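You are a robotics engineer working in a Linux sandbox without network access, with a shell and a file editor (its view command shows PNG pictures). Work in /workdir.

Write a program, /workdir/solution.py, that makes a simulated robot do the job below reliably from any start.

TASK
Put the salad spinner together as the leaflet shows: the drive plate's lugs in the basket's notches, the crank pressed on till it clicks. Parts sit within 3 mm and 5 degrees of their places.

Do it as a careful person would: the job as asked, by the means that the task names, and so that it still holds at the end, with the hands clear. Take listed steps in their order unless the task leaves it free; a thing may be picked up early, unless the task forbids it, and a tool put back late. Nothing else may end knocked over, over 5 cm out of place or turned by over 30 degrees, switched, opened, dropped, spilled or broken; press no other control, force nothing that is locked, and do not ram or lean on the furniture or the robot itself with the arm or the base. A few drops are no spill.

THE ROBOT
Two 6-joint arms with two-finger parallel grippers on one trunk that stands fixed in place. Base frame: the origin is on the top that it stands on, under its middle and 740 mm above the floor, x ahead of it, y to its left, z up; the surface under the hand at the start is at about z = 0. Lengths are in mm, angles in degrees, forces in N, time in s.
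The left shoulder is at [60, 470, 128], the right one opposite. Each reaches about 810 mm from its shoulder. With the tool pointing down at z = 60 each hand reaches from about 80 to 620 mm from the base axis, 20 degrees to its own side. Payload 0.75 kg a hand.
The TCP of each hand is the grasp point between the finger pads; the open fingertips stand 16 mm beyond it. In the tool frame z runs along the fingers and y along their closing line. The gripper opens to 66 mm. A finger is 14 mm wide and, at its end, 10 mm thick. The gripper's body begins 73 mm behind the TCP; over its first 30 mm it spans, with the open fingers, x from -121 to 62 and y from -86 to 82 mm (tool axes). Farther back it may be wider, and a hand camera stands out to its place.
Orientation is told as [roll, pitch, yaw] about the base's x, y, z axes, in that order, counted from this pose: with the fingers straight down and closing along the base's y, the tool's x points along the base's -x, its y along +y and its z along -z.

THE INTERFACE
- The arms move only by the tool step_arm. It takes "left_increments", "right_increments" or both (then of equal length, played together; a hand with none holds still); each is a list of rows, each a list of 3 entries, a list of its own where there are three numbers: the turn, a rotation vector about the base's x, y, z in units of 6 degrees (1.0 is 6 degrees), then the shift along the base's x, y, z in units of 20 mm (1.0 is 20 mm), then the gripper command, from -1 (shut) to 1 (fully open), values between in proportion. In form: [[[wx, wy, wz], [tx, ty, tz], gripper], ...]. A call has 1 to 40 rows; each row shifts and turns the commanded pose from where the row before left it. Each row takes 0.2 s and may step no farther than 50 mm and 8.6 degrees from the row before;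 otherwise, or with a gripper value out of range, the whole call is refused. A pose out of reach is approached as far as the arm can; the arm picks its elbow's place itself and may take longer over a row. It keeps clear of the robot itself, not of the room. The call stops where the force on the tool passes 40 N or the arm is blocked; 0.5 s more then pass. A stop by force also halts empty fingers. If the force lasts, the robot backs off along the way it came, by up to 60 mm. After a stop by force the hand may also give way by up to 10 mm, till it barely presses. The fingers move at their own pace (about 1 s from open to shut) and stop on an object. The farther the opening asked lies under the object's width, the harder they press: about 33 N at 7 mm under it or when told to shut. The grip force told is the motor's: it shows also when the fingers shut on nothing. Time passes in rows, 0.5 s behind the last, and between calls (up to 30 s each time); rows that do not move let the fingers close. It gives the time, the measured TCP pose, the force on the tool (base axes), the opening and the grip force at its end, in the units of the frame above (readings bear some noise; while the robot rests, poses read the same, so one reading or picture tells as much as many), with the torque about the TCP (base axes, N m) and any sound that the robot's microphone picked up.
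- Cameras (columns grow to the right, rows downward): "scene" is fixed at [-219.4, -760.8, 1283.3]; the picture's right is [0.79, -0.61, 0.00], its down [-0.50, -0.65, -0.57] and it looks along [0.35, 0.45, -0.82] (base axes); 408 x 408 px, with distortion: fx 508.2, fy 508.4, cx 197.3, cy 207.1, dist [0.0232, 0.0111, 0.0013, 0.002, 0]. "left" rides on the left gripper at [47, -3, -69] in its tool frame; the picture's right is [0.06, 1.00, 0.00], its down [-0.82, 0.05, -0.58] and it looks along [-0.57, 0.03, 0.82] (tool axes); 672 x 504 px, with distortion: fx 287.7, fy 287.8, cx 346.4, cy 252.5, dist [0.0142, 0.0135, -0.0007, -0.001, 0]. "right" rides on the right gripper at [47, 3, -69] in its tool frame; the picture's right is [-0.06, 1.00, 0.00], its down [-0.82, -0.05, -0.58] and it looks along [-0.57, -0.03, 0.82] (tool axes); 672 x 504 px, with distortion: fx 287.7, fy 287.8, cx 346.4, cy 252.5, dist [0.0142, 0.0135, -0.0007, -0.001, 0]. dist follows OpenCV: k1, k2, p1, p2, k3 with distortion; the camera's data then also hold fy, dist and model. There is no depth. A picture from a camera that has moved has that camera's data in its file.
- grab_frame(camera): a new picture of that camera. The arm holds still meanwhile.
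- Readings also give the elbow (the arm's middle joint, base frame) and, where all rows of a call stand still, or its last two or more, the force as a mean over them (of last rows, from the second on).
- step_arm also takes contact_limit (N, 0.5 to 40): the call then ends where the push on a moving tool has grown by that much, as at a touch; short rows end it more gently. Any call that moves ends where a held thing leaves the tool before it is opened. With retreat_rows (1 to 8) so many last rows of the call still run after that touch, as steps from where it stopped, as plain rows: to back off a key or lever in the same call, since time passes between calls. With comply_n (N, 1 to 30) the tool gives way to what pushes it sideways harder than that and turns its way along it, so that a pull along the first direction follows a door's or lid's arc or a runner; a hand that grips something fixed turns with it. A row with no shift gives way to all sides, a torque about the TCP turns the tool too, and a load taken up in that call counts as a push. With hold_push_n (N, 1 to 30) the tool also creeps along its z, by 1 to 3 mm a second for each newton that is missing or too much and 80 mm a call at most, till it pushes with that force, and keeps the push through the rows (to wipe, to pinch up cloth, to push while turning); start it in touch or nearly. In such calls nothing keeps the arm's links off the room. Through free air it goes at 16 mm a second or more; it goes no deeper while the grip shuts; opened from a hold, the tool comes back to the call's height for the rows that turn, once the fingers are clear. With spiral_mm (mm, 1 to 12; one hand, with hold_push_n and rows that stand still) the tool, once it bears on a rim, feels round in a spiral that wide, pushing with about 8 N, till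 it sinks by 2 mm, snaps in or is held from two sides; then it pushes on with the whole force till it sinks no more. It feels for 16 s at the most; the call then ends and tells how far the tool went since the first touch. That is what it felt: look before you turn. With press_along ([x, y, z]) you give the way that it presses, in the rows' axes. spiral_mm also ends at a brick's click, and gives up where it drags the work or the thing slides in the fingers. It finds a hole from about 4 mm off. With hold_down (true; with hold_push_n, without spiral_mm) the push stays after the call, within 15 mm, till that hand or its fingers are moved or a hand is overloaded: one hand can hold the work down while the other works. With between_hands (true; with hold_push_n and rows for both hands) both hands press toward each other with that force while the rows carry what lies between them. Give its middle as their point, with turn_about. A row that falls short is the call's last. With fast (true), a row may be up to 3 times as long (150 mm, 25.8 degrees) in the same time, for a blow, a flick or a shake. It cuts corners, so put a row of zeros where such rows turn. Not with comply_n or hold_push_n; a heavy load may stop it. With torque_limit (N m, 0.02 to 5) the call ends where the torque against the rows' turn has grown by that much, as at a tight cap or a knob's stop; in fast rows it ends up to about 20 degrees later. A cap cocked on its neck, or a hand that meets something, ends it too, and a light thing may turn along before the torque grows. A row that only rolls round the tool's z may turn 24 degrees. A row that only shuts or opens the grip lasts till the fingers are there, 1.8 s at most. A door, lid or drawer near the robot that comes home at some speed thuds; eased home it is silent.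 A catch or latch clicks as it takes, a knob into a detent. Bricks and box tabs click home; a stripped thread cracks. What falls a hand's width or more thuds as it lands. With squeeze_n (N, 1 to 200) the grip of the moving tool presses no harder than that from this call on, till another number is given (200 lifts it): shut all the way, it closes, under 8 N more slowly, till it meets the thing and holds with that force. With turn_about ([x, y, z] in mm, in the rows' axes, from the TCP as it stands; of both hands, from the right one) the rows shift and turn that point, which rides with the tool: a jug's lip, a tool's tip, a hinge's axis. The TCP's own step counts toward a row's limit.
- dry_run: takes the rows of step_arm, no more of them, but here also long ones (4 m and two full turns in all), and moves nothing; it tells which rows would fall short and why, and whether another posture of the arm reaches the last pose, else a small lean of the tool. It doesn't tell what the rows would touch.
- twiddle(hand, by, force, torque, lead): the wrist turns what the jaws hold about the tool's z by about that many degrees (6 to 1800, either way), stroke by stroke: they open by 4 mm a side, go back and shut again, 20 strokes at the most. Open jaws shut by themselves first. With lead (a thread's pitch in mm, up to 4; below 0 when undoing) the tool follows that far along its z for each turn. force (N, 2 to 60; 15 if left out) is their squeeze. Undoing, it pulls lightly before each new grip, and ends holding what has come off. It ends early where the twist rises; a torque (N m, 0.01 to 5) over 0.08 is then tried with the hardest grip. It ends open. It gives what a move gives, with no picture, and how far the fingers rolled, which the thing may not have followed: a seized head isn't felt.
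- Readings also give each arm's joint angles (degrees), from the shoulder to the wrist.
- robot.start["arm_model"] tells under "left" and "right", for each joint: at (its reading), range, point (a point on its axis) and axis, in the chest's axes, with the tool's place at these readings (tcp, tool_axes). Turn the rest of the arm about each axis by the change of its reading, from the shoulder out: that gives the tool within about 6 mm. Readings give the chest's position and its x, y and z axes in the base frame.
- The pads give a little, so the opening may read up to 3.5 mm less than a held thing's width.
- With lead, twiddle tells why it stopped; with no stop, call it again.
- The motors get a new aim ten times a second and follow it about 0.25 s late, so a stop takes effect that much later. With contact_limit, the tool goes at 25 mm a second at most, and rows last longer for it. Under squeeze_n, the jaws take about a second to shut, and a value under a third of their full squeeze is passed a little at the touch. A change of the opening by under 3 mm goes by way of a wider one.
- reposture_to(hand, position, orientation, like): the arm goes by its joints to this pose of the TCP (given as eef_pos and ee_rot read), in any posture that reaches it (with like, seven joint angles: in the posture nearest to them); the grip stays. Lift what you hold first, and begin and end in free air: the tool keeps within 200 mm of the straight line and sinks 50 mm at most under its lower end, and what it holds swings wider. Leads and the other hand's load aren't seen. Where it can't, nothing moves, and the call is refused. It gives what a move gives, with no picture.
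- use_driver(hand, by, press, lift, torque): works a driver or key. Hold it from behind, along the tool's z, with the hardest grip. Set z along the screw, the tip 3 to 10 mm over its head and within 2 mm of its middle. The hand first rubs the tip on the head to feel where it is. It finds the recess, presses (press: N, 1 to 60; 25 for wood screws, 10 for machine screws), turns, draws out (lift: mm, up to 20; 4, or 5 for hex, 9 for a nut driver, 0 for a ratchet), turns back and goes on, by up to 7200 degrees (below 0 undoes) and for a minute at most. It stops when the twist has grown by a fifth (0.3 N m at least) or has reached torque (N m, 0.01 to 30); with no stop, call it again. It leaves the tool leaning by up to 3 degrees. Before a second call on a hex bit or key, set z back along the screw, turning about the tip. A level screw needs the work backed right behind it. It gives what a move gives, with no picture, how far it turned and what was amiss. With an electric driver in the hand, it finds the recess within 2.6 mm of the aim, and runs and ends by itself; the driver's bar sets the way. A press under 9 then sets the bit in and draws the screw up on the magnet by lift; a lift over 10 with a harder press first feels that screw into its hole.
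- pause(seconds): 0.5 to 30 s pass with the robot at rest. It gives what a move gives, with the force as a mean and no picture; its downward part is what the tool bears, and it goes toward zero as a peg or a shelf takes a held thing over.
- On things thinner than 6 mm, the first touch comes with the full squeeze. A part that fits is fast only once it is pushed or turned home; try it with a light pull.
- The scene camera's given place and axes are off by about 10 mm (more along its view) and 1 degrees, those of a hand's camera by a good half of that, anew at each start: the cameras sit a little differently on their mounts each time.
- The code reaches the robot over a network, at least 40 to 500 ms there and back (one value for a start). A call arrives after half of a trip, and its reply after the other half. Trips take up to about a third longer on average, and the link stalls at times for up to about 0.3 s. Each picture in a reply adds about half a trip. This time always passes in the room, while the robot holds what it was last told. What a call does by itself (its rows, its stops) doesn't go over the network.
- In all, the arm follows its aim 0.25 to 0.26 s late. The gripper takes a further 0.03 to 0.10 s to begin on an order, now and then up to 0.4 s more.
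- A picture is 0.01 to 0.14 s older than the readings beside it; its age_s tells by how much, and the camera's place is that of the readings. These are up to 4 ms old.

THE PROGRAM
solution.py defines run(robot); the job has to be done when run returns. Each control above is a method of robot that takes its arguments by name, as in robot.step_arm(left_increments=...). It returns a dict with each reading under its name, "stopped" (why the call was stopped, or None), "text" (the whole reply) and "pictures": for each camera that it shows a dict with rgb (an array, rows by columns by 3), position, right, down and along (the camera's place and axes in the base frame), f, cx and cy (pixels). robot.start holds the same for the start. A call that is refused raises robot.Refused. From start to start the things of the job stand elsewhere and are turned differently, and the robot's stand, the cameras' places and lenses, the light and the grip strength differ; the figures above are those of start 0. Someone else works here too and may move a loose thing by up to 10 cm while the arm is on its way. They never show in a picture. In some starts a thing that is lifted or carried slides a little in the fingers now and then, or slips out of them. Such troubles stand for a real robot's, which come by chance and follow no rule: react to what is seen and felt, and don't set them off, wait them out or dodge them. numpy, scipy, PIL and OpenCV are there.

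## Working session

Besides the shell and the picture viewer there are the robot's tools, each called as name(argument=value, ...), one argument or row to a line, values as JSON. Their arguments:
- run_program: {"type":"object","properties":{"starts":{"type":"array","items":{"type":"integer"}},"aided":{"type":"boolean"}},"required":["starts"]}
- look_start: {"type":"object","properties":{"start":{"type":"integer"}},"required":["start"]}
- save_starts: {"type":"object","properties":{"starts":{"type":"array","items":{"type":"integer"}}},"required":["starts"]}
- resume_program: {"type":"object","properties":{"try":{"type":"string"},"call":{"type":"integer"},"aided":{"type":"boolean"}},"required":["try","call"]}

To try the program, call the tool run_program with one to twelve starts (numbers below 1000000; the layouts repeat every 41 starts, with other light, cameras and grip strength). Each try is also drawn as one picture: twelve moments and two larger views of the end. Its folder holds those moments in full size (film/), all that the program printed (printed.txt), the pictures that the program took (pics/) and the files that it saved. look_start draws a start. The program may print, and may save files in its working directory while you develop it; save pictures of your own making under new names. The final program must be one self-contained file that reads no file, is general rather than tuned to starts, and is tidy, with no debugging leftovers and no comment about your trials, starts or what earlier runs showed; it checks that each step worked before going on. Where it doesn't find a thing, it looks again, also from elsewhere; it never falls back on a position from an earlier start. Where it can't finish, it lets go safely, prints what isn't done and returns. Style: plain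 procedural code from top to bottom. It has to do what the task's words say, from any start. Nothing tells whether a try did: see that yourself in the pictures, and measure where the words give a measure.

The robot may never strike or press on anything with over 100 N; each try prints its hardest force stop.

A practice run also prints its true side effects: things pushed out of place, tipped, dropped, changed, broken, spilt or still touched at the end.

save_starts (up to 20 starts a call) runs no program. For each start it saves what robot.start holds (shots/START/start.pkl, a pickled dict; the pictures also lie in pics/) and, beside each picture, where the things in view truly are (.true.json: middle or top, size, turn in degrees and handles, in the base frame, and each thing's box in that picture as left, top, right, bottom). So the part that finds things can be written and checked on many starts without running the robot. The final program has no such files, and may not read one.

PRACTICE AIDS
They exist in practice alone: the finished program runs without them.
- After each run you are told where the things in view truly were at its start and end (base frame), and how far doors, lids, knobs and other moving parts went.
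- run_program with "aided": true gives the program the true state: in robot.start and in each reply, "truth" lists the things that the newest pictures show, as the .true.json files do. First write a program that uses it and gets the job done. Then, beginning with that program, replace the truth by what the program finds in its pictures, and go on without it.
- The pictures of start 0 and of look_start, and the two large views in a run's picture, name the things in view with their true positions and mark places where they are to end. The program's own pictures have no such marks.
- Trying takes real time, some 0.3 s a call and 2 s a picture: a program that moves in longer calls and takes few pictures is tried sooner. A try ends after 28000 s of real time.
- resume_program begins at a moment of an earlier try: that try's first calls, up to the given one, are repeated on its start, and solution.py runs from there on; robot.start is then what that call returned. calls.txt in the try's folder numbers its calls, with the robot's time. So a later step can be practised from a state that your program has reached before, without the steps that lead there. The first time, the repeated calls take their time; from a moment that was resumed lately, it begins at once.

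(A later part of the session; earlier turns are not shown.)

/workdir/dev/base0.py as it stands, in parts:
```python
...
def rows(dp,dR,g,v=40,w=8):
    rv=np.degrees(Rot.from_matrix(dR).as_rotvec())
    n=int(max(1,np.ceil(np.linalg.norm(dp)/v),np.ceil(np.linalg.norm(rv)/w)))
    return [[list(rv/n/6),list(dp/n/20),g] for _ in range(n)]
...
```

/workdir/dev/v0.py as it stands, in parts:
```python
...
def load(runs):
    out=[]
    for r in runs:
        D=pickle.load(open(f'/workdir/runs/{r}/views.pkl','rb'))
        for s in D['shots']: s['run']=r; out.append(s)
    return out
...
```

View /workdir/start0/pics/000_scene.png

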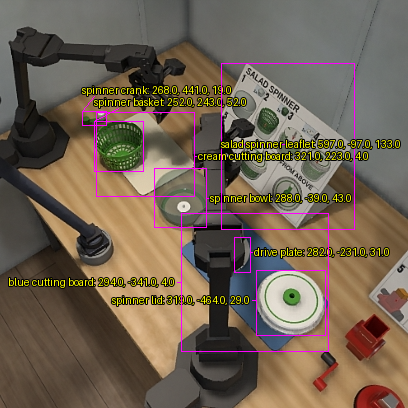

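View /workdir/start0/pics/000_right.png

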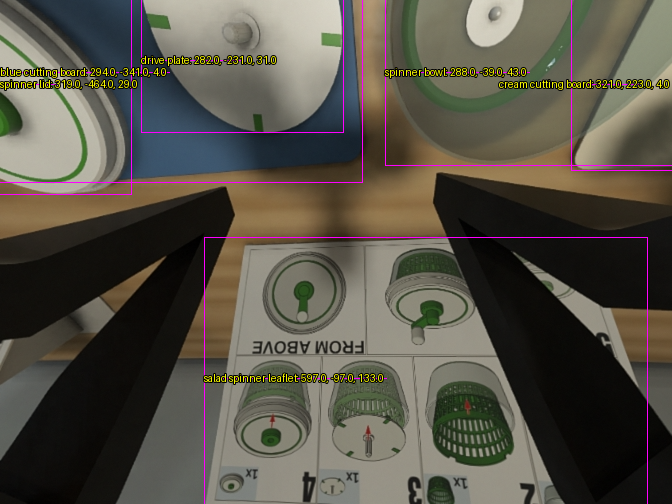

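```bash
cd /workdir; cat dev/fing.py; echo -----; cat dev/kerr.py; echo ----; cat dev/mont.py; cat dev/crop.py; cat shots/0/pics/*scene*.true.json | head -80; ls pics runs/007_start2 | head -80
```

```text
from v0 import *
import glob
# data
D=[]
for d in sorted(glob.glob('shots/*/start.pkl')):
    s=pickle.load(open(d,'rb'))
    for h in SHOULDER: D.append(dict(key=(d.split('/')[1],h),h=h,pic=s['pictures'][h],r=s))
for s in load(['009_start2','009_start3']): s['key']=(s['run'][9:],s['h']); D.append(s) if s['tag']>20 else 0
for s in D:
    h=s['h']; st['r']=s['r']; p,R=pose(h); c,Rc=camof(s['pic']); s['m']=(R.T@(c-p),R.T@Rc); s['gap']=s['r'][h+'_finger_gap']
    s['L']=cv2.GaussianBlur(np.log(s['pic']['rgb'].astype(np.float32).mean(2)+15),(0,0),0.8)
NOM={h:(np.mean([s['m'][0] for s in D if s['h']==h],0),Rot.from_matrix([s['m'][1] for s in D if s['h']==h]).mean().as_matrix()) for h in SHOULDER}
print(NOM,[np.std([s['m'][0] for s in D if s['h']==h],0) for h in SHOULDER])
def back(s,u,v,depth):
    p=s['pic']; X=np.array([(671-u-p['cx'])/p['f'],(503-v-p['cy'])/p['f'],1])*depth; return NOM[s['h']][0]+NOM[s['h']][1]@X
s0=[s for s in D if s['key']==('2','left')][1]
def tri(l,r,l2,r2):
    d=287.7*(65.9-29.7)/(np.hypot(*np.subtract(l,r))-np.hypot(*np.subtract(l2,r2))); a,b=back(s0,*l,d),back(s0,*r,d); m=(a+b)/2; m[1]=(a[1]-b[1]-65.9)/2; return m
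A=tri((230,307),(422,320),(283,311),(369,316)); B=tri((234,281),(419,294),(285,285),(368,291))
C=tri((137,42),(522,52),(228,35),(432,40)); E=tri((85,256),(600,282),(181,262),(481,279))
G=np.array([C,B,A,E]); print(G)
def pts(G,gap):
    P=[];T=[]
    for a,b,n in ((0,1,24),(1,2,6),(2,3,16)):
        t=np.linspace(.15 if a!=2 else .04,.85 if a==1 else .96 if a==0 else .8,n)[:,None]; P.append(G[a]+(G[b]-G[a])*t); T.append(np.tile(G[b]-G[a],(n,1)))
    P=np.vstack(P)+[0,gap/2,0];T=np.vstack(T); T=T/np.linalg.norm(T,axis=1)[:,None]
    return np.vstack([P,P*[1,-1,1]]),np.vstack([T,-T*[1,-1,1]])
def uvof(s,P,x):
    c,R=NOM[s['h']]; return proj(s['pic'],(P-c-x[...,None,:3])@(R if x.ndim>1 else R@rmat(np.radians(x[3:]))))
def samp(L,uv): return map_coordinates(L,[uv[...,1],uv[...,0]],order=1,mode='nearest')
def normals(s,P,T,x):
    uv=uvof(s,P,x); t=uvof(s,P+T*.1,x)-uv; t/=np.linalg.norm(t,axis=-1,keepdims=True); return uv,np.stack([t[...,1],-t[...,0]],-1)
def coarse(s,G):
    P,T=pts(G,s['gap']); P=P[::2];T=T[::2]; g=np.arange(-16,16.1,1.6); X=np.stack(np.meshgrid(g,g,g),-1).reshape(-1,3)
    uv,n=normals(s,P,T,X); L=cv2.GaussianBlur(s['L'],(0,0),2.5)
    sc=np.clip(samp(L,uv+4*n)-samp(L,uv-4*n),-.8,.8).mean(1); return np.r_[X[sc.argmax()],0,0,0],sc.max()
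def edges(s,G,x,reach):
    P,T=pts(G,s['gap']); uv,n=normals(s,P,T,x); o=np.arange(-reach,reach+.1,.5)
    pr=samp(np.exp(s['L']),uv[:,None]+o[None,:,None]*n[:,None]); d=np.gradient(pr,axis=1); k=np.clip(d.argmax(1),1,len(o)-2); i=np.arange(len(k))
    a,b,c=d[i,k-1],d[i,k],d[i,k+1]; off=o[k]+.5*np.clip(.5*(a-c)/np.minimum(a-2*b+c,-1e-6),-1,1)
    return uv+off[:,None]*n,n,(b>2)&(uv[:,0]>3)&(uv[:,0]<668)&(uv[:,1]<500)
def res(s,G,x,e): return ((uvof(s,pts(G,s['gap'])[0],x)-e[0])*e[1]).sum(1)*e[2]
X={}
for s in D:
    if s['key'] not in X: X[s['key']],sc=coarse(s,G)
for it,reach in enumerate((12,8,5,4,3,3,3,3)):
    for s in D: s['e']=edges(s,G,X[s['key']],reach)
    for rep in range(2):
      # joint Gauss-Newton
      keys=list(X); N=12+6*len(keys); H=np.zeros((N,N)); b=np.zeros(N)
      for s in D:
        k=keys.index(s['key']); x=X[s['key']]; r=res(s,G,x,s['e']); w=1/(1+(r/(reach/5))**2)
        J=np.array([(res(s,G+1e-3*np.eye(12)[i].reshape(4,3),x,s['e'])-r)/1e-3 for i in range(12)]+[(res(s,G,x+1e-3*np.eye(6)[i],s['e'])-r)/1e-3 for i in range(6)]).T
        ix=np.r_[0:12,12+6*k:18+6*k]; H[np.ix_(ix,ix)]+=J.T@(J*w[:,None]); b[ix]+=J.T@(w*r); s['rms']=np.sqrt(np.mean(np.minimum(r*r,4))); s['inl']=np.mean((np.abs(r)<1)&s['e'][2])
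      pw=np.tile([1/25,1/25,1/25,4,4,4],len(keys)); H[12:,12:]+=np.diag(pw); b[12:]+=pw*np.concatenate([X[k] for k in keys]); H[:12,:12]+=np.eye(12)*.3
      d=-np.linalg.solve(H,b); G=G+d[:12].reshape(4,3)
      for i,k in enumerate(keys): X[k]=X[k]+d[12+6*i:18+6*i]
    XX=np.array(list(X.values())); print(reach,np.median([s['rms'] for s in D]),np.sort([s['inl'] for s in D])[[0,1,2,3,10,50]],XX.mean(0),XX.std(0))
print(G); print(np.abs(XX).max(0))
pickle.dump((G,X,NOM),open('dev/fing.pkl','wb'))
-----
from v1 import *
O=sum([pickle.load(open(f'dev/o_{n}.pkl','rb')) for n in ('lid','plate','basket')],[])
def jac(h,q):
    p,R=fk(h,q); J=[]
    for i in range(6):
        p1,R1=fk(h,q+1e-5*np.eye(6)[i]); J.append(np.r_[p1-p,rvec(R1@R.T)]/1e-5)
    return np.array(J).T
def gtorque(h,q):
    A=rz(q[0]); F=A@ry(q[1]+q[2]); R=fk(h,q)[1]
    u=UPPER*np.sin(q[1]+BEND); f=FORE*np.sin(q[1]+q[2]); w=(A.T@(R@[-25,0,90]))
    ax5=(F@rz(q[3]))[:,1]; mom=np.cross(R@[-25,0,90],[0,0,-1])
    return np.array([0,(2.0*u+1.3*f+.9*w[0])/1000,(1.3*f+.9*w[0])/1000,.9*mom@F[:,2]/1000,.9*mom@ax5/1000,.9*mom@R[:,2]/1000])
def pred(o,x,sag):
    run,h,nm,tool,mount,T,P=o
    q=ik(h,*tool); p,R=fk(h,q+np.radians(x[:6]+sag*gtorque(h,q)))
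    R=R@rmat(np.radians(x[6:9])); c=p+R@(mount[0]+x[9:12]); Rc=R@mount[1]
    return c+Rc@T[0],Rc@T[1]
def res(L,x,sag):
    out=[]
    for o in L:
        p,W=pred(o,x,sag); k={'lid':12,'plate':15,'basket':12}[o[2]]
        ya=(np.degrees(np.arctan2(*(o[6][1].T@W[:,0])[[1,0]]))+45)%90-45 if o[2]!='lid' else 0
        out.append(np.r_[p+W[:,2]*30-[0,0,30]-o[6][0]-x[k:k+3],np.degrees(W[:2,2]),ya-x[18]*(o[2]!='lid')])
    return np.array(out)
K=[(r,h) for r in RUNS for h in SHOULDER]; LL={k:[o for o in O if (o[0],o[1])==k] for k in K}
SIG=np.r_[[2]*6,[.3]*3,[.7]*3,[.5]*6,.4]
for usesag in (0,1):
    def f(v): return np.concatenate([np.r_[(res(LL[k],v[6+19*i:25+19*i],v[:6]*usesag)/[.7,.7,.7,.2,.2,.2]).ravel(),v[6+19*i:25+19*i]/SIG] for i,k in enumerate(K)]+[v[:6]/20])
    v=least_squares(f,np.zeros(6+19*len(K)),loss='soft_l1',max_nfev=8).x
    print('sag',v[:6])
    for i,k in enumerate(K):
        r=res(LL[k],v[6+19*i:25+19*i],v[:6]*usesag); print(k[0][9:],k[1],v[6+19*i:12+19*i],v[12+19*i:18+19*i],'mad',np.median(np.abs(r),0)*1.48)
----
import sys
from PIL import Image, ImageDraw
def mont(files,out,cols=2,rot=True,scale=1):
    ims=[Image.open(f).convert('RGB') for f in files]
    w,h=[int(x*scale) for x in ims[0].size]
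    M=Image.new('RGB',(w*cols,h*((len(ims)+cols-1)//cols)))
    for i,(f,im) in enumerate(zip(files,ims)):
        if rot and 'scene' not in f: im=im.rotate(180)
        im=im.resize((int(im.size[0]*scale),int(im.size[1]*scale)),Image.LANCZOS)
        ImageDraw.Draw(im).text((4,4),f[-40:],fill=(255,255,0))
        M.paste(im,(w*(i%cols),h*(i//cols)))
    M.save(out)
if __name__=='__main__':
    a=sys.argv[1:]
    mont(a[3:],a[0],int(a[1]),True,float(a[2]))
import sys
from PIL import Image, ImageDraw, ImageEnhance
# crop.py out cols size file:cx,cy,half[,gain] ...   (coordinates in the 180-rotated picture)
out=sys.argv[1]; cols=int(sys.argv[2]); N=int(sys.argv[3]); it=sys.argv[4:]
M=Image.new('RGB',(N*cols,N*((len(it)+cols-1)//cols)))
for i,a in enumerate(it):
    f,c=a.split(':'); c=[float(x) for x in c.split(',')]
    im=Image.open(f).convert('RGB')
    if 'scene' not in f and 'film' not in f: im=im.rotate(180)
    im=im.crop((c[0]-c[2],c[1]-c[2],c[0]+c[2],c[1]+c[2])).resize((N,N),Image.BICUBIC)
    if len(c)>3: im=ImageEnhance.Brightness(im).enhance(c[3])
    ImageDraw.Draw(im).text((4,4),f[-30:],fill=(255,255,0))
    M.paste(im,(N*(i%cols),N*(i//cols)))
M.save(out)
{"time_s": 0.0, "things": [{"name": "spinner bowl", "centre": [288.0, -39.0, 43.0], "size": [172.0, 172.0, 85.0], "yaw": -89.0, "tilt": 0, "foot_top_z": [0.0, 85.0], "box": [154, 168, 206, 227]}, {"name": "spinner basket", "centre": [252.0, 243.0, 52.0], "size": [152.0, 152.0, 88.0], "yaw": -60.0, "tilt": 0, "foot_top_z": [8.0, 96.0], "box": [94, 121, 143, 171]}, {"name": "drive plate", "centre": [282.0, -231.0, 31.0], "size": [153.0, 153.0, 46.0], "yaw": -99.0, "tilt": 0, "foot_top_z": [8.0, 54.0], "box": [234, 237, 250, 272]}, {"name": "spinner lid", "centre": [319.0, -464.0, 29.0], "size": [182.0, 182.0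, 42.0], "yaw": -46.0, "tilt": 0, "foot_top_z": [8.0, 50.0], "box": [256, 270, 325, 335]}, {"name": "spinner crank", "centre": [268.0, 441.0, 19.0], "size": [24.0, 79.0, 38.0], "yaw": -118.0, "tilt": 0, "foot_top_z": [0.0, 38.0], "box": [82, 111, 106, 125]}, {"name": "cream cutting board", "centre": [321.0, 223.0, 4.0], "size": [306.0, 206.0, 8.0], "yaw": -92.0, "tilt": 0, "foot_top_z": [0.0, 8.0], "box": [96, 112, 194, 196]}, {"name": "blue cutting board", "centre": [294.0, -341.0, 4.0], "size": [386.0, 206.0, 8.0], "yaw": -89.0, "tilt": 0, "foot_top_z": [0.0, 8.0], "box": [181, 213, 328, 351]}, {"name": "salad spinner leaflet", "centre": [597.0, -97.0, 133.0], "size": [420.0, 193.0, 265.0], "yaw": -90.0, "tilt": 0, "foot_top_z": [0.0, 265.0], "box": [221, 63, 354, 229]}]}pics:
a.png
b.png
c.png
scenes0.png
scenes1.png
scenes2.png
scenes3.png

runs/007_start2:
calls.txt
film
film.png
pics
printed.txt
solution.py
views.pkl
```

```bash
cd /workdir; python3 - <<'E'
import json,glob,numpy as np
for n in range(40):
    f=glob.glob(f'shots/{n}/pics/*.true.json'); T={}
    for g in f:
        for t in json.load(open(g))['things']: T[t['name']]=t
    s=f'{n:2d} '
    for k in ('spinner bowl','spinner basket','drive plate','spinner lid','spinner crank'):
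        t=T.get(k); s+= '%s(%3d,%4d,%4d,t%d) '%(k.split()[1][:2],t['centre'][0],t['centre'][1],t['yaw'],t['tilt']) if t else '--- '
    t=T.get('salad spinner leaflet'); s+='lf(%d,%d,%d)'%(t['centre'][0],t['centre'][1],t['yaw']) if t else ''
    print(s)
E
```

```text
 0 bo(288, -39, -89,t0) ba(252, 243, -60,t0) pl(282,-231, -99,t0) li(319,-464, -46,t0) cr(268, 441,-118,t0) lf(597,-97,-90)
 1 bo(274,  22, -92,t0) ba(152, 258,  -9,t0) pl(239,-195,-102,t0) li(300,-433, -18,t5) cr(231, 440,-129,t0) lf(513,-16,-84)
 2 bo(302,  27, -86,t0) ba(335, 242,   4,t0) pl(306,-170, -94,t0) li(296,-452,-175,t0) cr(294, 423,  48,t0) lf(560,63,-87)
 3 bo(279,   7, -92,t0) ba(276, 216, -67,t0) pl(202,-191,   5,t0) li(346,-425, 119,t5) cr(270, 391,  53,t0) lf(564,52,-78)
 4 bo(284,   5, -90,t0) ba(275, 227,  32,t0) pl(299,-207,  95,t0) li(338,-448, -95,t1) cr(325, 477,-137,t0) lf(596,80,-97)
 5 bo(298, 110, -83,t0) ba(323, 314, 176,t0) pl(211, -98,   0,t0) li(230,-320, 157,t4) cr(279, 526,-107,t0) lf(560,168,-84)
 6 bo(302, 115, -89,t0) ba(195, 304, -98,t0) pl(291, -89,-102,t0) li(254,-327,   7,t0) cr(251, 532,-158,t0) lf(584,135,-81)
 7 bo(325,  26, -95,t0) ba(251, 216, 178,t0) pl(287,-188, -96,t0) li(274,-404,  79,t0) cr(372, 403, 137,t0) lf(552,-86,-90)
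 8 bo(335,  -1, 178,t0) ba(196, 263,   0,t0) pl(274,-236,-116,t0) li(281,-448, -88,t0) cr(245, 430,  37,t0) lf(584,-11,-86)
 9 bo(333,  39, -86,t0) ba(200, 295, -82,t0) pl(202,-183, -79,t6) li(395,-391, 177,t0) cr(401, 374,-150,t0) lf(610,39,-86)
10 bo(252,   5, -89,t0) ba(154, 280,-173,t0) pl(197,-203,  92,t0) li(286,-457, 104,t5) cr(303, 268,  53,t0) lf(553,-68,-103)
11 bo(274, 106, -91,t0) ba(232, 346,-135,t0) pl(337, -90,  -6,t0) li(231,-310,  12,t0) cr(389, 481, -98,t0) lf(562,27,-97)
12 bo(316,  11, -87,t0) ba(308, 219, -67,t0) pl(276,-202, 164,t0) li(307,-424,   6,t0) cr(314, 372,  33,t0) lf(602,31,-81)
13 bo(287, -38, -89,t0) ba(225, 215,  92,t0) pl(281,-233, -96,t0) li(383,-428, -92,t0) cr(238, 347,  95,t0) lf(580,86,-91)
14 bo(300,  10, -90,t0) ba(360, 222, -81,t0) pl(268,-194, -82,t0) li(350,-437, -84,t0) cr(346, 387,-111,t0) lf(602,-60,-90)
15 bo(328,   7, -92,t0) ba(261, 227, -93,t0) pl(214,-233,-161,t6) li(324,-426,   2,t0) cr(310, 389, 156,t0) lf(592,-106,-85)
16 bo(287,   6, -91,t0) ba(331, 224,  10,t0) pl(280,-192,-106,t0) li(298,-402, -96,t0) cr(275, 449,  65,t13) lf(565,69,-92)
17 bo(292,   8, -92,t0) ba(300, 220, -65,t0) pl(263,-175,-178,t0) li(301,-431,-110,t0) cr(309, 376,  27,t0) lf(580,-26,-97)
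18 bo(310,  65, -87,t0) ba(238, 274,  62,t0) pl(273,-130,  96,t0) li(318,-373,-114,t0) cr(285, 502,-126,t11) lf(607,7,-79)
19 bo(307,  12, -97,t0) ba(192, 248, -63,t0) pl(207,-197, -95,t0) li(296,-436, -16,t0) cr(247, 447, 124,t12) lf(574,-118,-79)
20 bo(303,  19, -84,t0) ba(288, 301, -17,t0) pl(211,-187,   8,t0) li(328,-433, 174,t0) cr(301, 435,  29,t0) lf(603,65,-97)
21 bo(290, 222, -91,t0) ba(256, 403, -92,t0) pl(291,  23, -97,t0) li(226,-225,  66,t4) cr(391, 419, -47,t0) lf(609,233,-101)
22 bo(250, -40, -90,t0) ba(204, 166,  40,t0) pl(287,-241,   5,t0) li(318,-494, -81,t4) cr(352, 308, 157,t0) lf(515,-38,-87)
23 bo(238, 113, -90,t0) ba(257, 319,  32,t0) pl(245, -86,-106,t0) li(204,-281, 177,t0) cr(279, 502,-119,t0) lf(529,116,-104)
24 bo(235,  63, -85,t0) ba(153, 260, -88,t7) pl(268,-139,-103,t0) li(283,-383,  72,t0) cr(189, 402,-168,t0) lf(528,77,-85)
25 bo(315,  15, -85,t0) ba(291, 271, -52,t0) pl(258,-179,-173,t0) li(281,-389,-180,t0) cr(223, 446,-153,t0) lf(541,-43,-92)
26 bo(250,  60, -90,t0) ba(207, 259, -69,t0) pl(297,-174,-170,t0) li(270,-398,-173,t0) cr(342, 404, 172,t0) lf(537,32,-96)
27 bo(345,  76, 177,t0) ba(223, 360,  97,t0) pl(274,-137, -99,t0) li(225,-354,  -4,t0) cr(372, 485,-118,t0) lf(613,67,-74)
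28 bo(273,  11, -89,t0) ba(310, 206,-166,t0) pl(240,-185,  89,t0) li(312,-420,-143,t0) cr(314, 397, -74,t0) lf(581,137,-107)
29 bo(306,  35, -89,t0) ba(303, 284, 170,t0) pl(300,-185,-100,t0) li(395,-402, 163,t3) cr(341, 413, -44,t0) lf(575,-39,-97)
30 bo(304,  11, -90,t0) ba(255, 221,  72,t0) pl(322,-200,  86,t0) li(298,-418,  -3,t0) cr(393, 285,  17,t0) lf(610,52,-77)
31 bo(313,   5, -90,t0) ba(261, 231, 153,t0) pl(305,-193, -99,t0) li(394,-400, -99,t0) cr(268, 410, 154,t0) lf(597,-39,-81)
32 bo(330,   6, -88,t0) ba(202, 201,-101,t0) pl(233,-201,-167,t0) li(297,-422,  99,t0) cr(287, 410, -86,t0) lf(607,21,-101)
33 bo(300,  10, -90,t0) ba(291, 215,   9,t0) pl(305,-189,-104,t0) li(257,-395, -96,t0) cr(301, 395,  84,t0) lf(591,-7,-97)
34 bo(300, 110, -90,t0) ba(315, 335, -14,t0) pl(254, -94,-104,t0) li(249,-297, -94,t0) cr(208, 494, 147,t0) lf(559,184,-86)
35 bo(250,  60, -90,t0) ba(220, 272,-147,t0) pl(215,-154, 169,t0) li(234,-380, -13,t5) cr(243, 459,  54,t0) lf(503,148,-91)
36 bo(288,  20, -87,t0) ba(276, 232,-108,t0) pl(313,-179, -92,t0) li(317,-419,  30,t0) cr(384, 419,   9,t0) lf(566,-69,-91)
37 bo(285,  59, -90,t0) ba(250, 256,  89,t0) pl(258,-178, -88,t0) li(310,-403,  90,t4) cr(298, 419, 103,t0) lf(556,22,-77)
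38 bo(310,  66, -92,t0) ba(250, 276, -90,t0) pl(289,-132,-100,t0) li(261,-369, 123,t0) cr(269, 526, -84,t0) lf(595,-12,-90)
39 bo(325,  15, -89,t0) ba(250, 296,  71,t0) pl(228,-175,  95,t0) li(279,-394,-102,t0) cr(384, 379,-115,t0) lf(584,-16,-95)
```

```bash
cd /workdir; cat > dev/m2.py <<'E'
import numpy as np, pickle, cv2
from scipy.spatial.transform import Rotation as Rot
np.set_printoptions(precision=1,suppress=True,linewidth=190)
DOWN=np.diag([-1.,1,-1]); UP=np.array([0,0,1.])
SHOULDER={'left':np.array([60.,470,128]),'right':np.array([60.,-470,128])}
UPPER,BEND,FORE,HAND=np.hypot(300,59.5),np.arctan2(59.5,300),300.,199.7
PLAY=np.radians([0.17,0.75,0.4,0.13,0.25,0.15])
OFF={h:np.zeros(6) for h in SHOULDER}
st={'lag':{h:np.zeros(6) for h in SHOULDER},'grip':{h:1. for h in SHOULDER},'log':[]}
def rz(a): c,s=np.cos(a),np.sin(a); return np.array([[c,-s,0],[s,c,0],[0,0,1]])
def ry(a): c,s=np.cos(a),np.sin(a); return np.array([[c,0,s],[0,1,0],[-s,0,c]])
def rvec(R): return Rot.from_matrix(R).as_rotvec()
def rmat(v): return Rot.from_rotvec(v).as_matrix()
def aim(head,tilt): return rz(np.radians(head))@ry(-np.radians(tilt))@DOWN
def fk(h,q):
    A=rz(q[0]); F=A@ry(q[1]+q[2]); R=F@rz(q[3])@ry(q[4])@rz(q[5])
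    return SHOULDER[h]+UPPER*(A@ry(q[1]+BEND))[:,2]+FORE*F[:,2]+HAND*R[:,2],R
def ik(h,p,R):
    w=p-HAND*R[:,2]-SHOULDER[h]
    e=np.arccos(np.clip((w@w-UPPER**2-FORE**2)/(2*UPPER*FORE),-1,1))
    a=np.arctan2(w[1],w[0]); b=np.arctan2(np.hypot(w[0],w[1]),w[2])-np.arctan2(FORE*np.sin(e),UPPER+FORE*np.cos(e))-BEND
    M=(rz(a)@ry(b+e+BEND)).T@R
    return np.array([a,b,e+BEND,np.arctan2(M[1,2],M[0,2]),np.arccos(np.clip(M[2,2],-1,1)),np.arctan2(M[2,1],-M[2,0])])
def readq(h):
    r=st['r']; return ik(h,np.array(r[h+'_eef_pos']),Rot.from_euler('xyz',r[h+'_ee_rot'],degrees=True).as_matrix()@DOWN)
def pose(h): return fk(h,readq(h)+OFF[h])
def move(robot,h,p,R,speed=30,contact=False,still=0,**kw):
    p0,R0=pose(h); q0=readq(h); p=np.array(p,float); w=rvec(R@R0.T)
    n=int(max(1,np.ceil(np.linalg.norm(p-p0)/speed),np.ceil(np.degrees(np.linalg.norm(w))/6.5)))
    lag=st['lag'][h].copy(); c=fk(h,q0+lag); rows=[]; q=q0; way=np.zeros(6)
    for k in range(1,n+1):
        qk=ik(h,p0+(p-p0)*k/n,rmat(w*k/n)@R0)-OFF[h]
        moving=np.abs(qk-q)>np.radians(0.06)
        way=np.where(moving,np.sign(qk-q),way); q=np.where(moving,qk,q)
        lag=np.where(moving,way*PLAY,lag)
        ck=fk(h,q+lag)
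        rows.append([list(np.degrees(rvec(ck[1]@c[1].T))/6),list((ck[0]-c[0])/20),st['grip'][h]]); c=ck
    rows+=[[[0,0,0],[0,0,0],st['grip'][h]]]*still
    r=st['r']=robot.step_arm(**{h+'_increments':rows},**kw)
    q1=readq(h)
    l=q+lag-q1
    if r['stopped']: print('STOP',r['stopped']); l=np.zeros(6)
    elif not contact: l=np.where((way*(q1-q0)>np.radians(0.15)),way*PLAY,np.clip(l,-PLAY,PLAY))
    st['lag'][h]=l
    return r
def settle(robot,h,p,R,tol=0.7,speed=30,tries=4):
    for i in range(tries):
        move(robot,h,p,R,speed,still=1)
        p1,R1=pose(h); e=np.linalg.norm((p1-p)*[1,1,.4])
        if e<tol and np.degrees(np.linalg.norm(rvec(R@R1.T)))<0.5: break
    return p1-p
def grip(robot,h,gap,**kw):
    st['grip'][h]=float(np.clip(gap/33-1,-1,1))
    r=st['r']=robot.step_arm(**{h+'_increments':[[[0,0,0],[0,0,0],st['grip'][h]]]},**kw)
    return r
def strip(r): return {k:v for k,v in r.items() if k not in('pictures','text')}
shots=[]
def snap(robot,h,tag):
    r=robot.grab_frame(camera=h); pic=r['pictures'][h]
    shots.append(dict(h=h,tag=tag,pic=pic,r=strip(st['r']),truth=r.get('truth')))
    return {t['name'].split()[-1]:t for t in r.get('truth') or [] if 'grater' not in t['name']}
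def tell(T,*names):
    for n in names:
        if n in T: t=T[n]; print('  ',n,t['centre'],'yaw',t['yaw'],'tilt',t['tilt'],t['foot_top_z'])
def state(h,tag=''):
    r=st['r']; print(tag,h,pose(h)[0],'F',r[h+'_wrist_force'],'gap',r[h+'_finger_gap'],r[h+'_grip_force'],'q',np.degrees(readq(h)).round(),{k:v for k,v in r.items() if 'sound' in k or 'heard' in k})
def azim(h,p): d=p-SHOULDER[h]; return np.degrees(np.arctan2(d[1],d[0]))
def view(target,head,tilt,dist,below=10):
    R=aim(head,tilt); a=np.radians(35-below)
    return np.array(target,float)-R@(np.array([47,0,-68])+dist*np.array([-np.sin(a),0,np.cos(a)])),R
def unit(deg): a=np.radians(deg); return np.array([np.cos(a),np.sin(a),0])
def done(): pickle.dump(dict(shots=shots),open('views.pkl','wb'))
E
cat > dev/eA.py <<'E'
OFF['right']=np.radians([-0.08,0.47,-0.6,-0.11,1.0,2.8]); OFF['left']=np.radians([1.1,-0.1,-0.15,-1.5,0.9,-3.6])
def run(robot):
    st['r']=robot.start
    bowl=np.array([302,27,0.]); bk=np.array([335,242,8.])
    move(robot,'right',*view(bowl+[0,0,100],62,35,290,5),still=2); state('right')
    R=aim(-50,12); e=unit(40)
    g=bk+74*e+[0,0,88+16-13]+2.5*-R[:,0]
    move(robot,'left',g+[0,0,100],R); grip(robot,'left',30)
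    print(settle(robot,'left',g+[0,0,25],R)); tell(snap(robot,'left','pre'),'basket')
    print(settle(robot,'left',g,R,speed=10)); state('left')
    r=grip(robot,'left',0); print(r['text']); state('left'); tell(snap(robot,'left','grip'),'basket')
    p=pose('left')[0]; rel=p-bk
    move(robot,'left',p+[0,0,30],R,15,still=2); state('left'); tell(snap(robot,'left','lift'),'basket')
    move(robot,'left',p+[0,0,100],R,25,still=2); state('left'); tell(snap(robot,'right','lift'),'basket')
    print(settle(robot,'left',bowl+rel+[0,0,105],R,speed=25)); state('left'); T=snap(robot,'right','over'); tell(T,'basket','bowl'); snap(robot,'left','over')
    d=(bowl-T['basket']['centre'])*[1,1,0]
    print(settle(robot,'left',bowl+rel+d+[0,0,30],R,speed=15)); state('left'); T=snap(robot,'right','in'); tell(T,'basket','bowl'); snap(robot,'left','in')
    d+=(bowl-T['basket']['centre'])*[1,1,0]
    print(settle(robot,'left',bowl+rel+d+[0,0,18],R,speed=15)); state('left'); T=snap(robot,'right','in'); tell(T,'basket','bowl')
    r=move(robot,'left',bowl+rel+d+[0,0,0],R,3,contact=True,contact_limit=6); print(r['text']); state('left'); T=snap(robot,'right','down'); tell(T,'basket','bowl')
    grip(robot,'left',14); state('left'); tell(snap(robot,'right','open'),'basket','bowl')
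    st['lag']['left']*=0
    move(robot,'left',pose('left')[0]+[0,0,70],R,15,still=2); tell(snap(robot,'right','free'),'basket','bowl')
    grip(robot,'left',66)
    move(robot,'left',*view(bowl+[0,0,100],-58,35,290,5),still=2); state('left'); tell(snap(robot,'left','free'),'basket','bowl')
    done()
E
cat dev/m2.py dev/eA.py > solution.py
```

```text
(no output)
```

run_program(
  starts=[2],
  aided=true,
)

```text
start 2: the program ran to its end; ended at 46 s after 39 calls; force stops 0; side effects: none; picture: runs/010_start2/film.png
truly, at the start (base frame, mm): spinner bowl middle [302.0, 27.0, 43.0], turned -86.0 degrees; spinner basket middle [335.0, 242.0, 52.0], turned 4.0 degrees; drive plate middle [306.0, -170.0, 31.0], turned -94.0 degrees; spinner lid middle [296.0, -452.0, 29.0], turned -175.0 degrees; spinner crank middle [294.0, 423.0, 27.0], turned 48.0 degrees; cream cutting board middle [307.0, 287.0, 4.0], turned -90.0 degrees; blue cutting board middle [310.0, -295.0, 4.0], turned -90.0 degrees; salad spinner leaflet middle [560.0, 63.0, 133.0], turned -87.0 degrees
truly, at the end (base frame, mm): spinner bowl middle [302.0, 27.0, 43.0], turned -86.0 degrees; spinner basket middle [301.0, 27.0, 51.0], turned 11.0 degrees; drive plate middle [306.0, -170.0, 31.0], turned -94.0 degrees; spinner lid middle [296.0, -452.0, 29.0], turned -175.0 degrees; spinner crank middle [294.0, 423.0, 27.0], turned 48.0 degrees; cream cutting board middle [307.0, 287.0, 4.0], turned -90.0 degrees; blue cutting board middle [310.0, -295.0, 4.0], turned -90.0 degrees; salad spinner leaflet middle [560.0, 63.0, 133.0], turned -87.0 degrees
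.   0.6 -0.5]
 left [359.8  72.9 196.7] F [1.0, -2.0, 4.1] gap 3.9 33.3 q [-54.  20.  70.   2.  78.   0.] {}
   basket [304.0, 21.0, 151.0] yaw 11.0 tilt 1 [105.0, 196.0]
   bowl [302.0, 27.0, 43.0] yaw -86.0 tilt 0 [0.0, 85.0]
[-0.4 -0.4 -0.4]
 left [357.4  77.9 121.9] F [-1.7, 2.7, -7.2] gap 3.9 32.9 q [-54.  20.  84.   2.  64.   1.] {}
   basket [301.0, 26.0, 76.0] yaw 10.0 tilt 0 [31.0, 121.0]
   bowl [302.0, 27.0, 43.0] yaw -86.0 tilt 0 [0.0, 85.0]
[-0.1  1.4 -1.2]
 left [358.8  80.8 109.1] F [-3.0, 3.6, -7.0] gap 3.9 32.8 q [-54.  21.  85.   2.  62.   0.] {}
   basket [303.0, 29.0, 63.0] yaw 11.0 tilt 0 [18.0, 107.0]
   bowl [302.0, 27.0, 43.0] yaw -86.0 tilt 0 [0.0, 85.0]
STOP stopped in row 1 (left hand): the force on the tool changed by as much as was asked; the commanded pose now lies on the row's line, as far along as the tool got
clock: 36.8
left_eef_pos: [357.2, 74.7, 108.4]
left_ee_rot: [2.3, -12.7, -55.4]
left_wrist_force: [1.5, -2.3, -0.4]
left_torque: [0.01, 0.02, -0.02]
left_finger_gap: 3.9
left_grip_force: 33.0
left_joint angles: [53.9, 20.9, 0.0, 85.4, -2.3, 61.1, -0.4]
left_elbow: [157.6, 338.7, 388.8]
right_eef_pos: [211.3, -139.7, 196.6]
right_ee_rot: [-1.2, -35.7, 65.8]
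right_wrist_force: [1.5, 0.8, 0.2]
right_torque: [-0.03, 0.06, -0.02]
right_finger_gap: 66.1
right_grip_force: 0.0
right_joint angles: [66.1, -19.6, 0.0, 123.4, -2.0, 40.6, 1.7]
right_elbow: [41.7, -509.2, 432.2]
left joints allow a turn about the tool's z of: [170.0, -170.0]
chest position: [-0.0, -0.2, 127.9]
chest axes: [[1.0, 0.0, 0.0], [0.0, 1.0, 0.0], [0.0, 0.0, 1.0]]
stopped in row 1 (left hand): the force on the tool changed by as much as was asked; the commanded pose now lies on the row's line, as far along as the tool got
 left [359.7  79.6 109.3] F [1.5, -2.3, -0.4] gap 3.9 33.0 q [-54.  21.  85.   2.  61.   0.] {}
   basket [304.0, 27.0, 63.0] yaw 11.0 tilt 1 [18.0, 108.0]
   bowl [302.0, 27.0, 43.0] yaw -86.0 tilt 0 [0.0, 85.0]
 left [359.2  80.4 109.3] F [-4.8, 4.6, -2.3] gap 13.7 0.0 q [-54.  21.  85.   2.  61.   0.] {}
   basket [301.0, 27.0, 51.0] yaw 11.0 tilt 0 [7.0, 95.0]
   bowl [302.0, 27.0, 43.0] yaw -86.0 tilt 0 [0.0, 85.0]
   basket [301.0, 27.0, 51.0] yaw 11.0 tilt 0 [7.0, 95.0]
   bowl [302.0, 27.0, 43.0] yaw -86.0 tilt 0 [0.0, 85.0]
 left [204.2 184.7 204.7] F [6.4, -9.8, 4.6] gap 65.9 0.0 q [-67. -29. 129.   9.  43.  -8.] {}
   basket [301.0, 27.0, 51.0] yaw 11.0 tilt 0 [7.0, 95.0]
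   bowl [302.0, 27.0, 43.0] yaw -86.0 tilt 0 [0.0, 85.0]
```

```bash
cd /workdir; head -60 runs/010_start2/printed.txt | cut -c1-200 | grep -v '^right_\|^left_\|chest'; ls runs/010_start2/pics; cat runs/010_start2/calls.txt | cut -c1-100 | tail -22; python3 dev/mont.py pics/a.png 3 0.75 $(ls runs/010_start2/pics/*.png | sed -n '4,20p' | head -12)
```

```text
 right [ 213.2 -138.5  195.1] F [4.0, 9.8, 3.1] gap 66.1 0.1 q [ 66. -19. 123.  -2.  41.   2.] {}
[ 0.3 -0.3 -0.3]
   basket [335.0, 242.0, 52.0] yaw 4.0 tilt 0 [8.0, 96.0]
[-0.1 -0.3  1.1]
 left [393.1 287.4 100.6] F [1.4, -1.9, 6.0] gap 30.2 0.1 q [-27.   2. 114.  -5.  52.  31.] {}
clock: 15.5
left joints allow a turn about the tool's z of: [140.0, -200.0]
 left [392.8 287.3 100.2] F [-0.3, 0.1, 5.1] gap 4.0 33.3 q [-27.   2. 114.  -5.  52.  31.] {}
   basket [339.0, 234.0, 53.0] yaw 10.0 tilt 1 [7.0, 99.0]
 left [392.  287.7 125.1] F [0.1, 0.9, -9.0] gap 3.9 32.5 q [-27.   1. 110.  -4.  58.  30.] {}
   basket [338.0, 235.0, 78.0] yaw 11.0 tilt 1 [33.0, 123.0]
 left [393.9 284.8 200.5] F [0.5, -1.3, -8.9] gap 3.9 32.7 q [-28.  -3.  99.  -4.  72.  29.] {}
   basket [340.0, 233.0, 153.0] yaw 10.0 tilt 1 [108.0, 198.0]
[-0.   0.6 -0.5]
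 left [359.8  72.9 196.7] F [1.0, -2.0, 4.1] gap 3.9 33.3 q [-54.  20.  70.   2.  78.   0.] {}
   basket [304.0, 21.0, 151.0] yaw 11.0 tilt 1 [105.0, 196.0]
   bowl [302.0, 27.0, 43.0] yaw -86.0 tilt 0 [0.0, 85.0]
[-0.4 -0.4 -0.4]
 left [357.4  77.9 121.9] F [-1.7, 2.7, -7.2] gap 3.9 32.9 q [-54.  20.  84.   2.  64.   1.] {}
   basket [301.0, 26.0, 76.0] yaw 10.0 tilt 0 [31.0, 121.0]
   bowl [302.0, 27.0, 43.0] yaw -86.0 tilt 0 [0.0, 85.0]
[-0.1  1.4 -1.2]
 left [358.8  80.8 109.1] F [-3.0, 3.6, -7.0] gap 3.9 32.8 q [-54.  21.  85.   2.  62.   0.] {}
   basket [303.0, 29.0, 63.0] yaw 11.0 tilt 0 [18.0, 107.0]
   bowl [302.0, 27.0, 43.0] yaw -86.0 tilt 0 [0.0, 85.0]
STOP stopped in row 1 (left hand): the force on the tool changed by as much as was asked; the commanded pose now lies on the row's line, as far along as the tool got
clock: 36.8
000_left.json
000_left.png
000_right.json
000_right.png
000_scene.json
000_scene.png
010_left.json
010_left.png
013_left.json
013_left.png
016_left.json
016_left.png
018_right.json
018_right.png
023_right.json
023_right.png
024_left.json
024_left.png
029_right.json
029_right.png
030_left.json
030_left.png
036_right.json
036_right.png
038_right.json
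038_right.png
040_right.json
040_right.png
043_right.json
043_right.png
046_left.json
046_left.png
18 25.0 s step_arm
19 25.2 s grab_frame
20 25.6 s grab_frame
21 27.6 s step_arm
22 28.8 s step_arm
23 29.9 s step_arm
24 30.1 s grab_frame
25 30.4 s grab_frame
26 31.7 s step_arm
27 32.8 s step_arm
28 34.0 s step_arm
29 35.1 s step_arm
30 35.3 s grab_frame
31 36.8 s step_arm
32 37.0 s grab_frame
33 38.3 s step_arm
34 38.5 s grab_frame
35 40.7 s step_arm
36 40.9 s grab_frame
37 42.6 s step_arm
38 45.1 s step_arm
39 45.3 s grab_frame
```

View /workdir/pics/a.png

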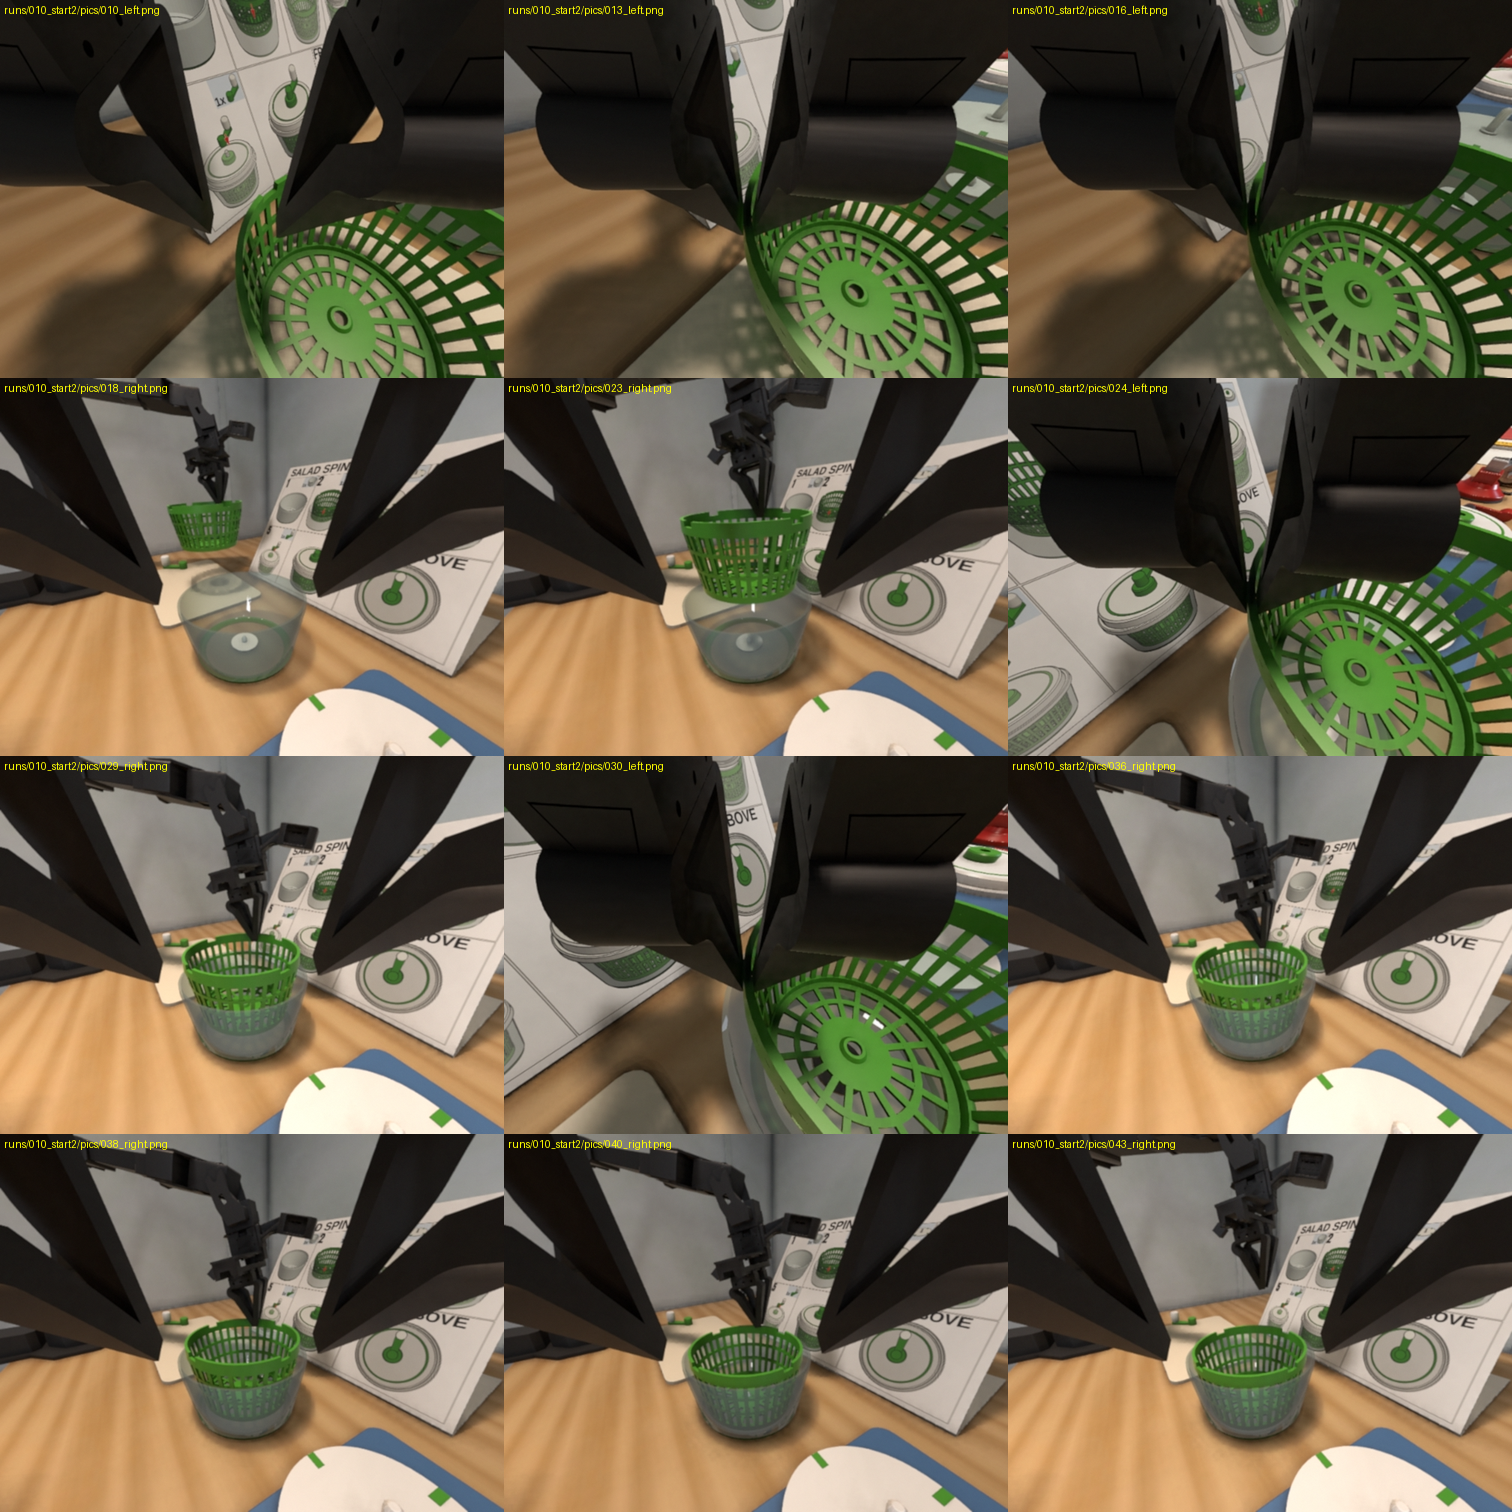

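```bash
cd /workdir; cat > dev/eB.py <<'E'
OFF['right']=np.radians([-0.08,0.47,-0.6,-0.11,1.0,2.8]); OFF['left']=np.radians([1.1,-0.1,-0.15,-1.5,0.9,-3.6])
def run(robot):
    st['r']=robot.pause(seconds=.5)
    bowl=np.array([302,27,0.]); pl=np.array([306,-170,8.])
    move(robot,'left',*view(bowl+[0,0,100],-50,35,260,5),still=2); state('left')
    R=aim(55,20)
    g=pl+[0,0,33]-R[:,2]*8-3*R[:,0]
    move(robot,'right',g+[0,0,100],R); grip(robot,'right',40)
    print(settle(robot,'right',g+[0,0,35],R)); tell(snap(robot,'right','pre'),'plate')
    print(settle(robot,'right',g,R,speed=10)); state('right')
    r=grip(robot,'right',0); state('right'); tell(snap(robot,'right','grip'),'plate')
    p=pose('right')[0]; rel=p-pl
    move(robot,'right',p+[0,0,30],R,15,still=2); state('right'); tell(snap(robot,'right','lift'),'plate')
    move(robot,'right',p+[0,0,200],R,25,still=2)
    move(robot,'right',bowl+rel+[0,-40,300],R,25,still=2); state('right'); tell(snap(robot,'left','under'),'plate')
    move(robot,'right',bowl+rel+[0,-10,240],R,25,still=2); state('right'); tell(snap(robot,'left','under'),'plate')
    print(settle(robot,'right',bowl+rel+[0,0,125],R,speed=25)); state('right'); T=snap(robot,'left','over'); tell(T,'basket','plate'); snap(robot,'right','over')
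    d=(bowl-T['plate']['centre'])*[1,1,0]; a=(T['basket']['yaw']-T['plate']['yaw']+45)%90-45; Q=rz(np.radians(a)); R=Q@R; rel=Q@(rel+d)
    print(settle(robot,'right',bowl+rel+[0,0,104],R,speed=15)); state('right'); T=snap(robot,'left','in'); tell(T,'basket','plate'); snap(robot,'right','in')
    d=(bowl-T['plate']['centre'])*[1,1,0]; a=(T['basket']['yaw']-T['plate']['yaw']+45)%90-45; Q=rz(np.radians(a)); R=Q@R; rel=Q@(rel+d)
    for z in (95,90,85,80):
        move(robot,'right',bowl+rel+[0,0,z],R,3,still=2); state('right'); T=snap(robot,'left','down'); tell(T,'basket','plate')
    grip(robot,'right',40); state('right'); tell(snap(robot,'left','open'),'basket','plate')
    st['lag']['right']*=0
    move(robot,'right',pose('right')[0]+[0,0,70],R,15,still=2); tell(snap(robot,'right','free'),'basket','plate','bowl')
    grip(robot,'right',66)
    done()
E
cat dev/m2.py dev/eB.py > solution.py
```

```text
(no output)
```

resume_program(
  try="010_start2",
  call=38,
  aided=true,
)

```text
start 2: the program ran to its end; ended at 91 s after 42 calls; force stops 0; side effects: none; picture: runs/011_start2/film.png
truly, at the start (base frame, mm): spinner bowl middle [302.0, 27.0, 43.0], turned -86.0 degrees; spinner basket middle [335.0, 242.0, 52.0], turned 4.0 degrees; drive plate middle [306.0, -170.0, 31.0], turned -94.0 degrees; spinner lid middle [296.0, -452.0, 29.0], turned -175.0 degrees; spinner crank middle [294.0, 423.0, 27.0], turned 48.0 degrees; cream cutting board middle [307.0, 287.0, 4.0], turned -90.0 degrees; blue cutting board middle [310.0, -295.0, 4.0], turned -90.0 degrees; salad spinner leaflet middle [560.0, 63.0, 133.0], turned -87.0 degrees
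truly, at the end (base frame, mm): spinner bowl middle [302.0, 27.0, 43.0], turned -86.0 degrees; spinner basket middle [302.0, 28.0, 51.0], turned 11.0 degrees; drive plate middle [303.0, 29.0, 113.0], turned -79.0 degrees; spinner lid middle [296.0, -452.0, 29.0], turned -175.0 degrees; spinner crank middle [294.0, 423.0, 27.0], turned 48.0 degrees; cream cutting board middle [307.0, 287.0, 4.0], turned -90.0 degrees; salad spinner leaflet middle [560.0, 63.0, 133.0], turned -87.0 degrees; blue cutting board middle [310.0, -295.0, 4.0], turned -90.0 degrees
1]
   plate [306.0, -170.0, 31.0] yaw -94.0 tilt 0 [8.0, 54.0]
[ 0.6 -0.3  0.1]
 right [ 306.6 -170.2   49.6] F [1.2, -0.7, -6.3] gap 39.8 0.1 q [ 50.   4. 124.   3.  31. -11.] {}
 right [ 306.5 -169.8   50. ] F [1.2, -0.7, -0.5] gap 10.7 33.0 q [ 50.   4. 124.   3.  31. -10.] {}
   plate [306.0, -170.0, 31.0] yaw -94.0 tilt 0 [8.0, 54.0]
 right [ 306.3 -170.    76.7] F [0.5, 1.1, -9.4] gap 10.7 33.0 q [ 50.   1. 121.   3.  37. -10.] {}
   plate [306.0, -170.0, 58.0] yaw -94.0 tilt 1 [34.0, 82.0]
 right [302.3  -9.3 338.7] F [-7.3, -16.6, -11.3] gap 10.6 33.8 q [ 64.  31.  23.  -3. 105.   4.] {}
   plate [303.0, -11.0, 321.0] yaw -92.0 tilt 0 [297.0, 344.0]
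 right [303.1  18.  273.5] F [10.8, 20.9, 9.2] gap 10.6 33.3 q [65. 29. 41. -3. 90.  6.] {}
   plate [303.0, 16.0, 256.0] yaw -92.0 tilt 1 [231.0, 281.0]
[ 0.  -0.4  0.7]
 right [302.6  26.8 167.8] F [-5.9, -14.7, -5.1] gap 10.6 33.3 q [65. 26. 67. -4. 67.  9.] {}
   basket [301.0, 27.0, 51.0] yaw 10.0 tilt 0 [7.0, 95.0]
   plate [303.0, 26.0, 150.0] yaw -92.0 tilt 1 [126.0, 174.0]
[ 0.1 -0.6 -0.5]
 right [301.4  27.5 145.5] F [0.6, 2.7, 5.1] gap 10.6 32.6 q [64. 26. 71.  2. 62. -7.] {}
   basket [301.0, 27.0, 51.0] yaw 10.0 tilt 0 [7.0, 95.0]
   plate [301.0, 27.0, 127.0] yaw -76.0 tilt 1 [103.0, 151.0]
 right [302.3  27.7 137. ] F [1.0, 1.3, 4.4] gap 10.6 33.0 q [64. 26. 72. -0. 61. -2.] {}
   basket [301.0, 27.0, 51.0] yaw 10.0 tilt 0 [7.0, 95.0]
   plate [302.0, 27.0, 119.0] yaw -80.0 tilt 0 [95.0, 143.0]
 right [302.3  28.3 132.4] F [0.6, 1.5, 3.8] gap 10.6 33.3 q [64. 27. 73. -1. 60. -1.] {}
   basket [301.0, 27.0, 51.0] yaw 10.0 tilt 0 [7.0, 95.0]
   plate [302.0, 28.0, 114.0] yaw -81.0 tilt 0 [91.0, 137.0]
 right [302.7  28.9 131. ] F [0.2, 3.8, 11.6] gap 10.6 32.6 q [64. 27. 73. -1. 59. -2.] {}
   basket [302.0, 27.0, 51.0] yaw 10.0 tilt 0 [7.0, 95.0]
   plate [302.0, 29.0, 113.0] yaw -80.0 tilt 0 [90.0, 136.0]
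 right [304.1  30.  131.2] F [4.8, 8.1, 18.2] gap 10.6 33.2 q [64. 26. 74. -0. 58. -1.] {}
   basket [302.0, 28.0, 51.0] yaw 11.0 tilt 1 [6.0, 97.0]
   plate [304.0, 30.0, 113.0] yaw -79.0 tilt 1 [89.0, 138.0]
 right [302.7  26.7 119. ] F [1.3, 1.1, 4.1] gap 40.6 0.1 q [64. 27. 75. -0. 57. -1.] {}
   basket [302.0, 28.0, 51.0] yaw 11.0 tilt 0 [7.0, 95.0]
   plate [303.0, 29.0, 113.0] yaw -79.0 tilt 0 [90.0, 136.0]
   basket [302.0, 28.0, 51.0] yaw 11.0 tilt 0 [7.0, 95.0]
   plate [303.0, 29.0, 113.0] yaw -79.0 tilt 0 [90.0, 136.0]
   bowl [302.0, 27.0, 43.0] yaw -86.0 tilt 0 [0.0, 85.0]
```

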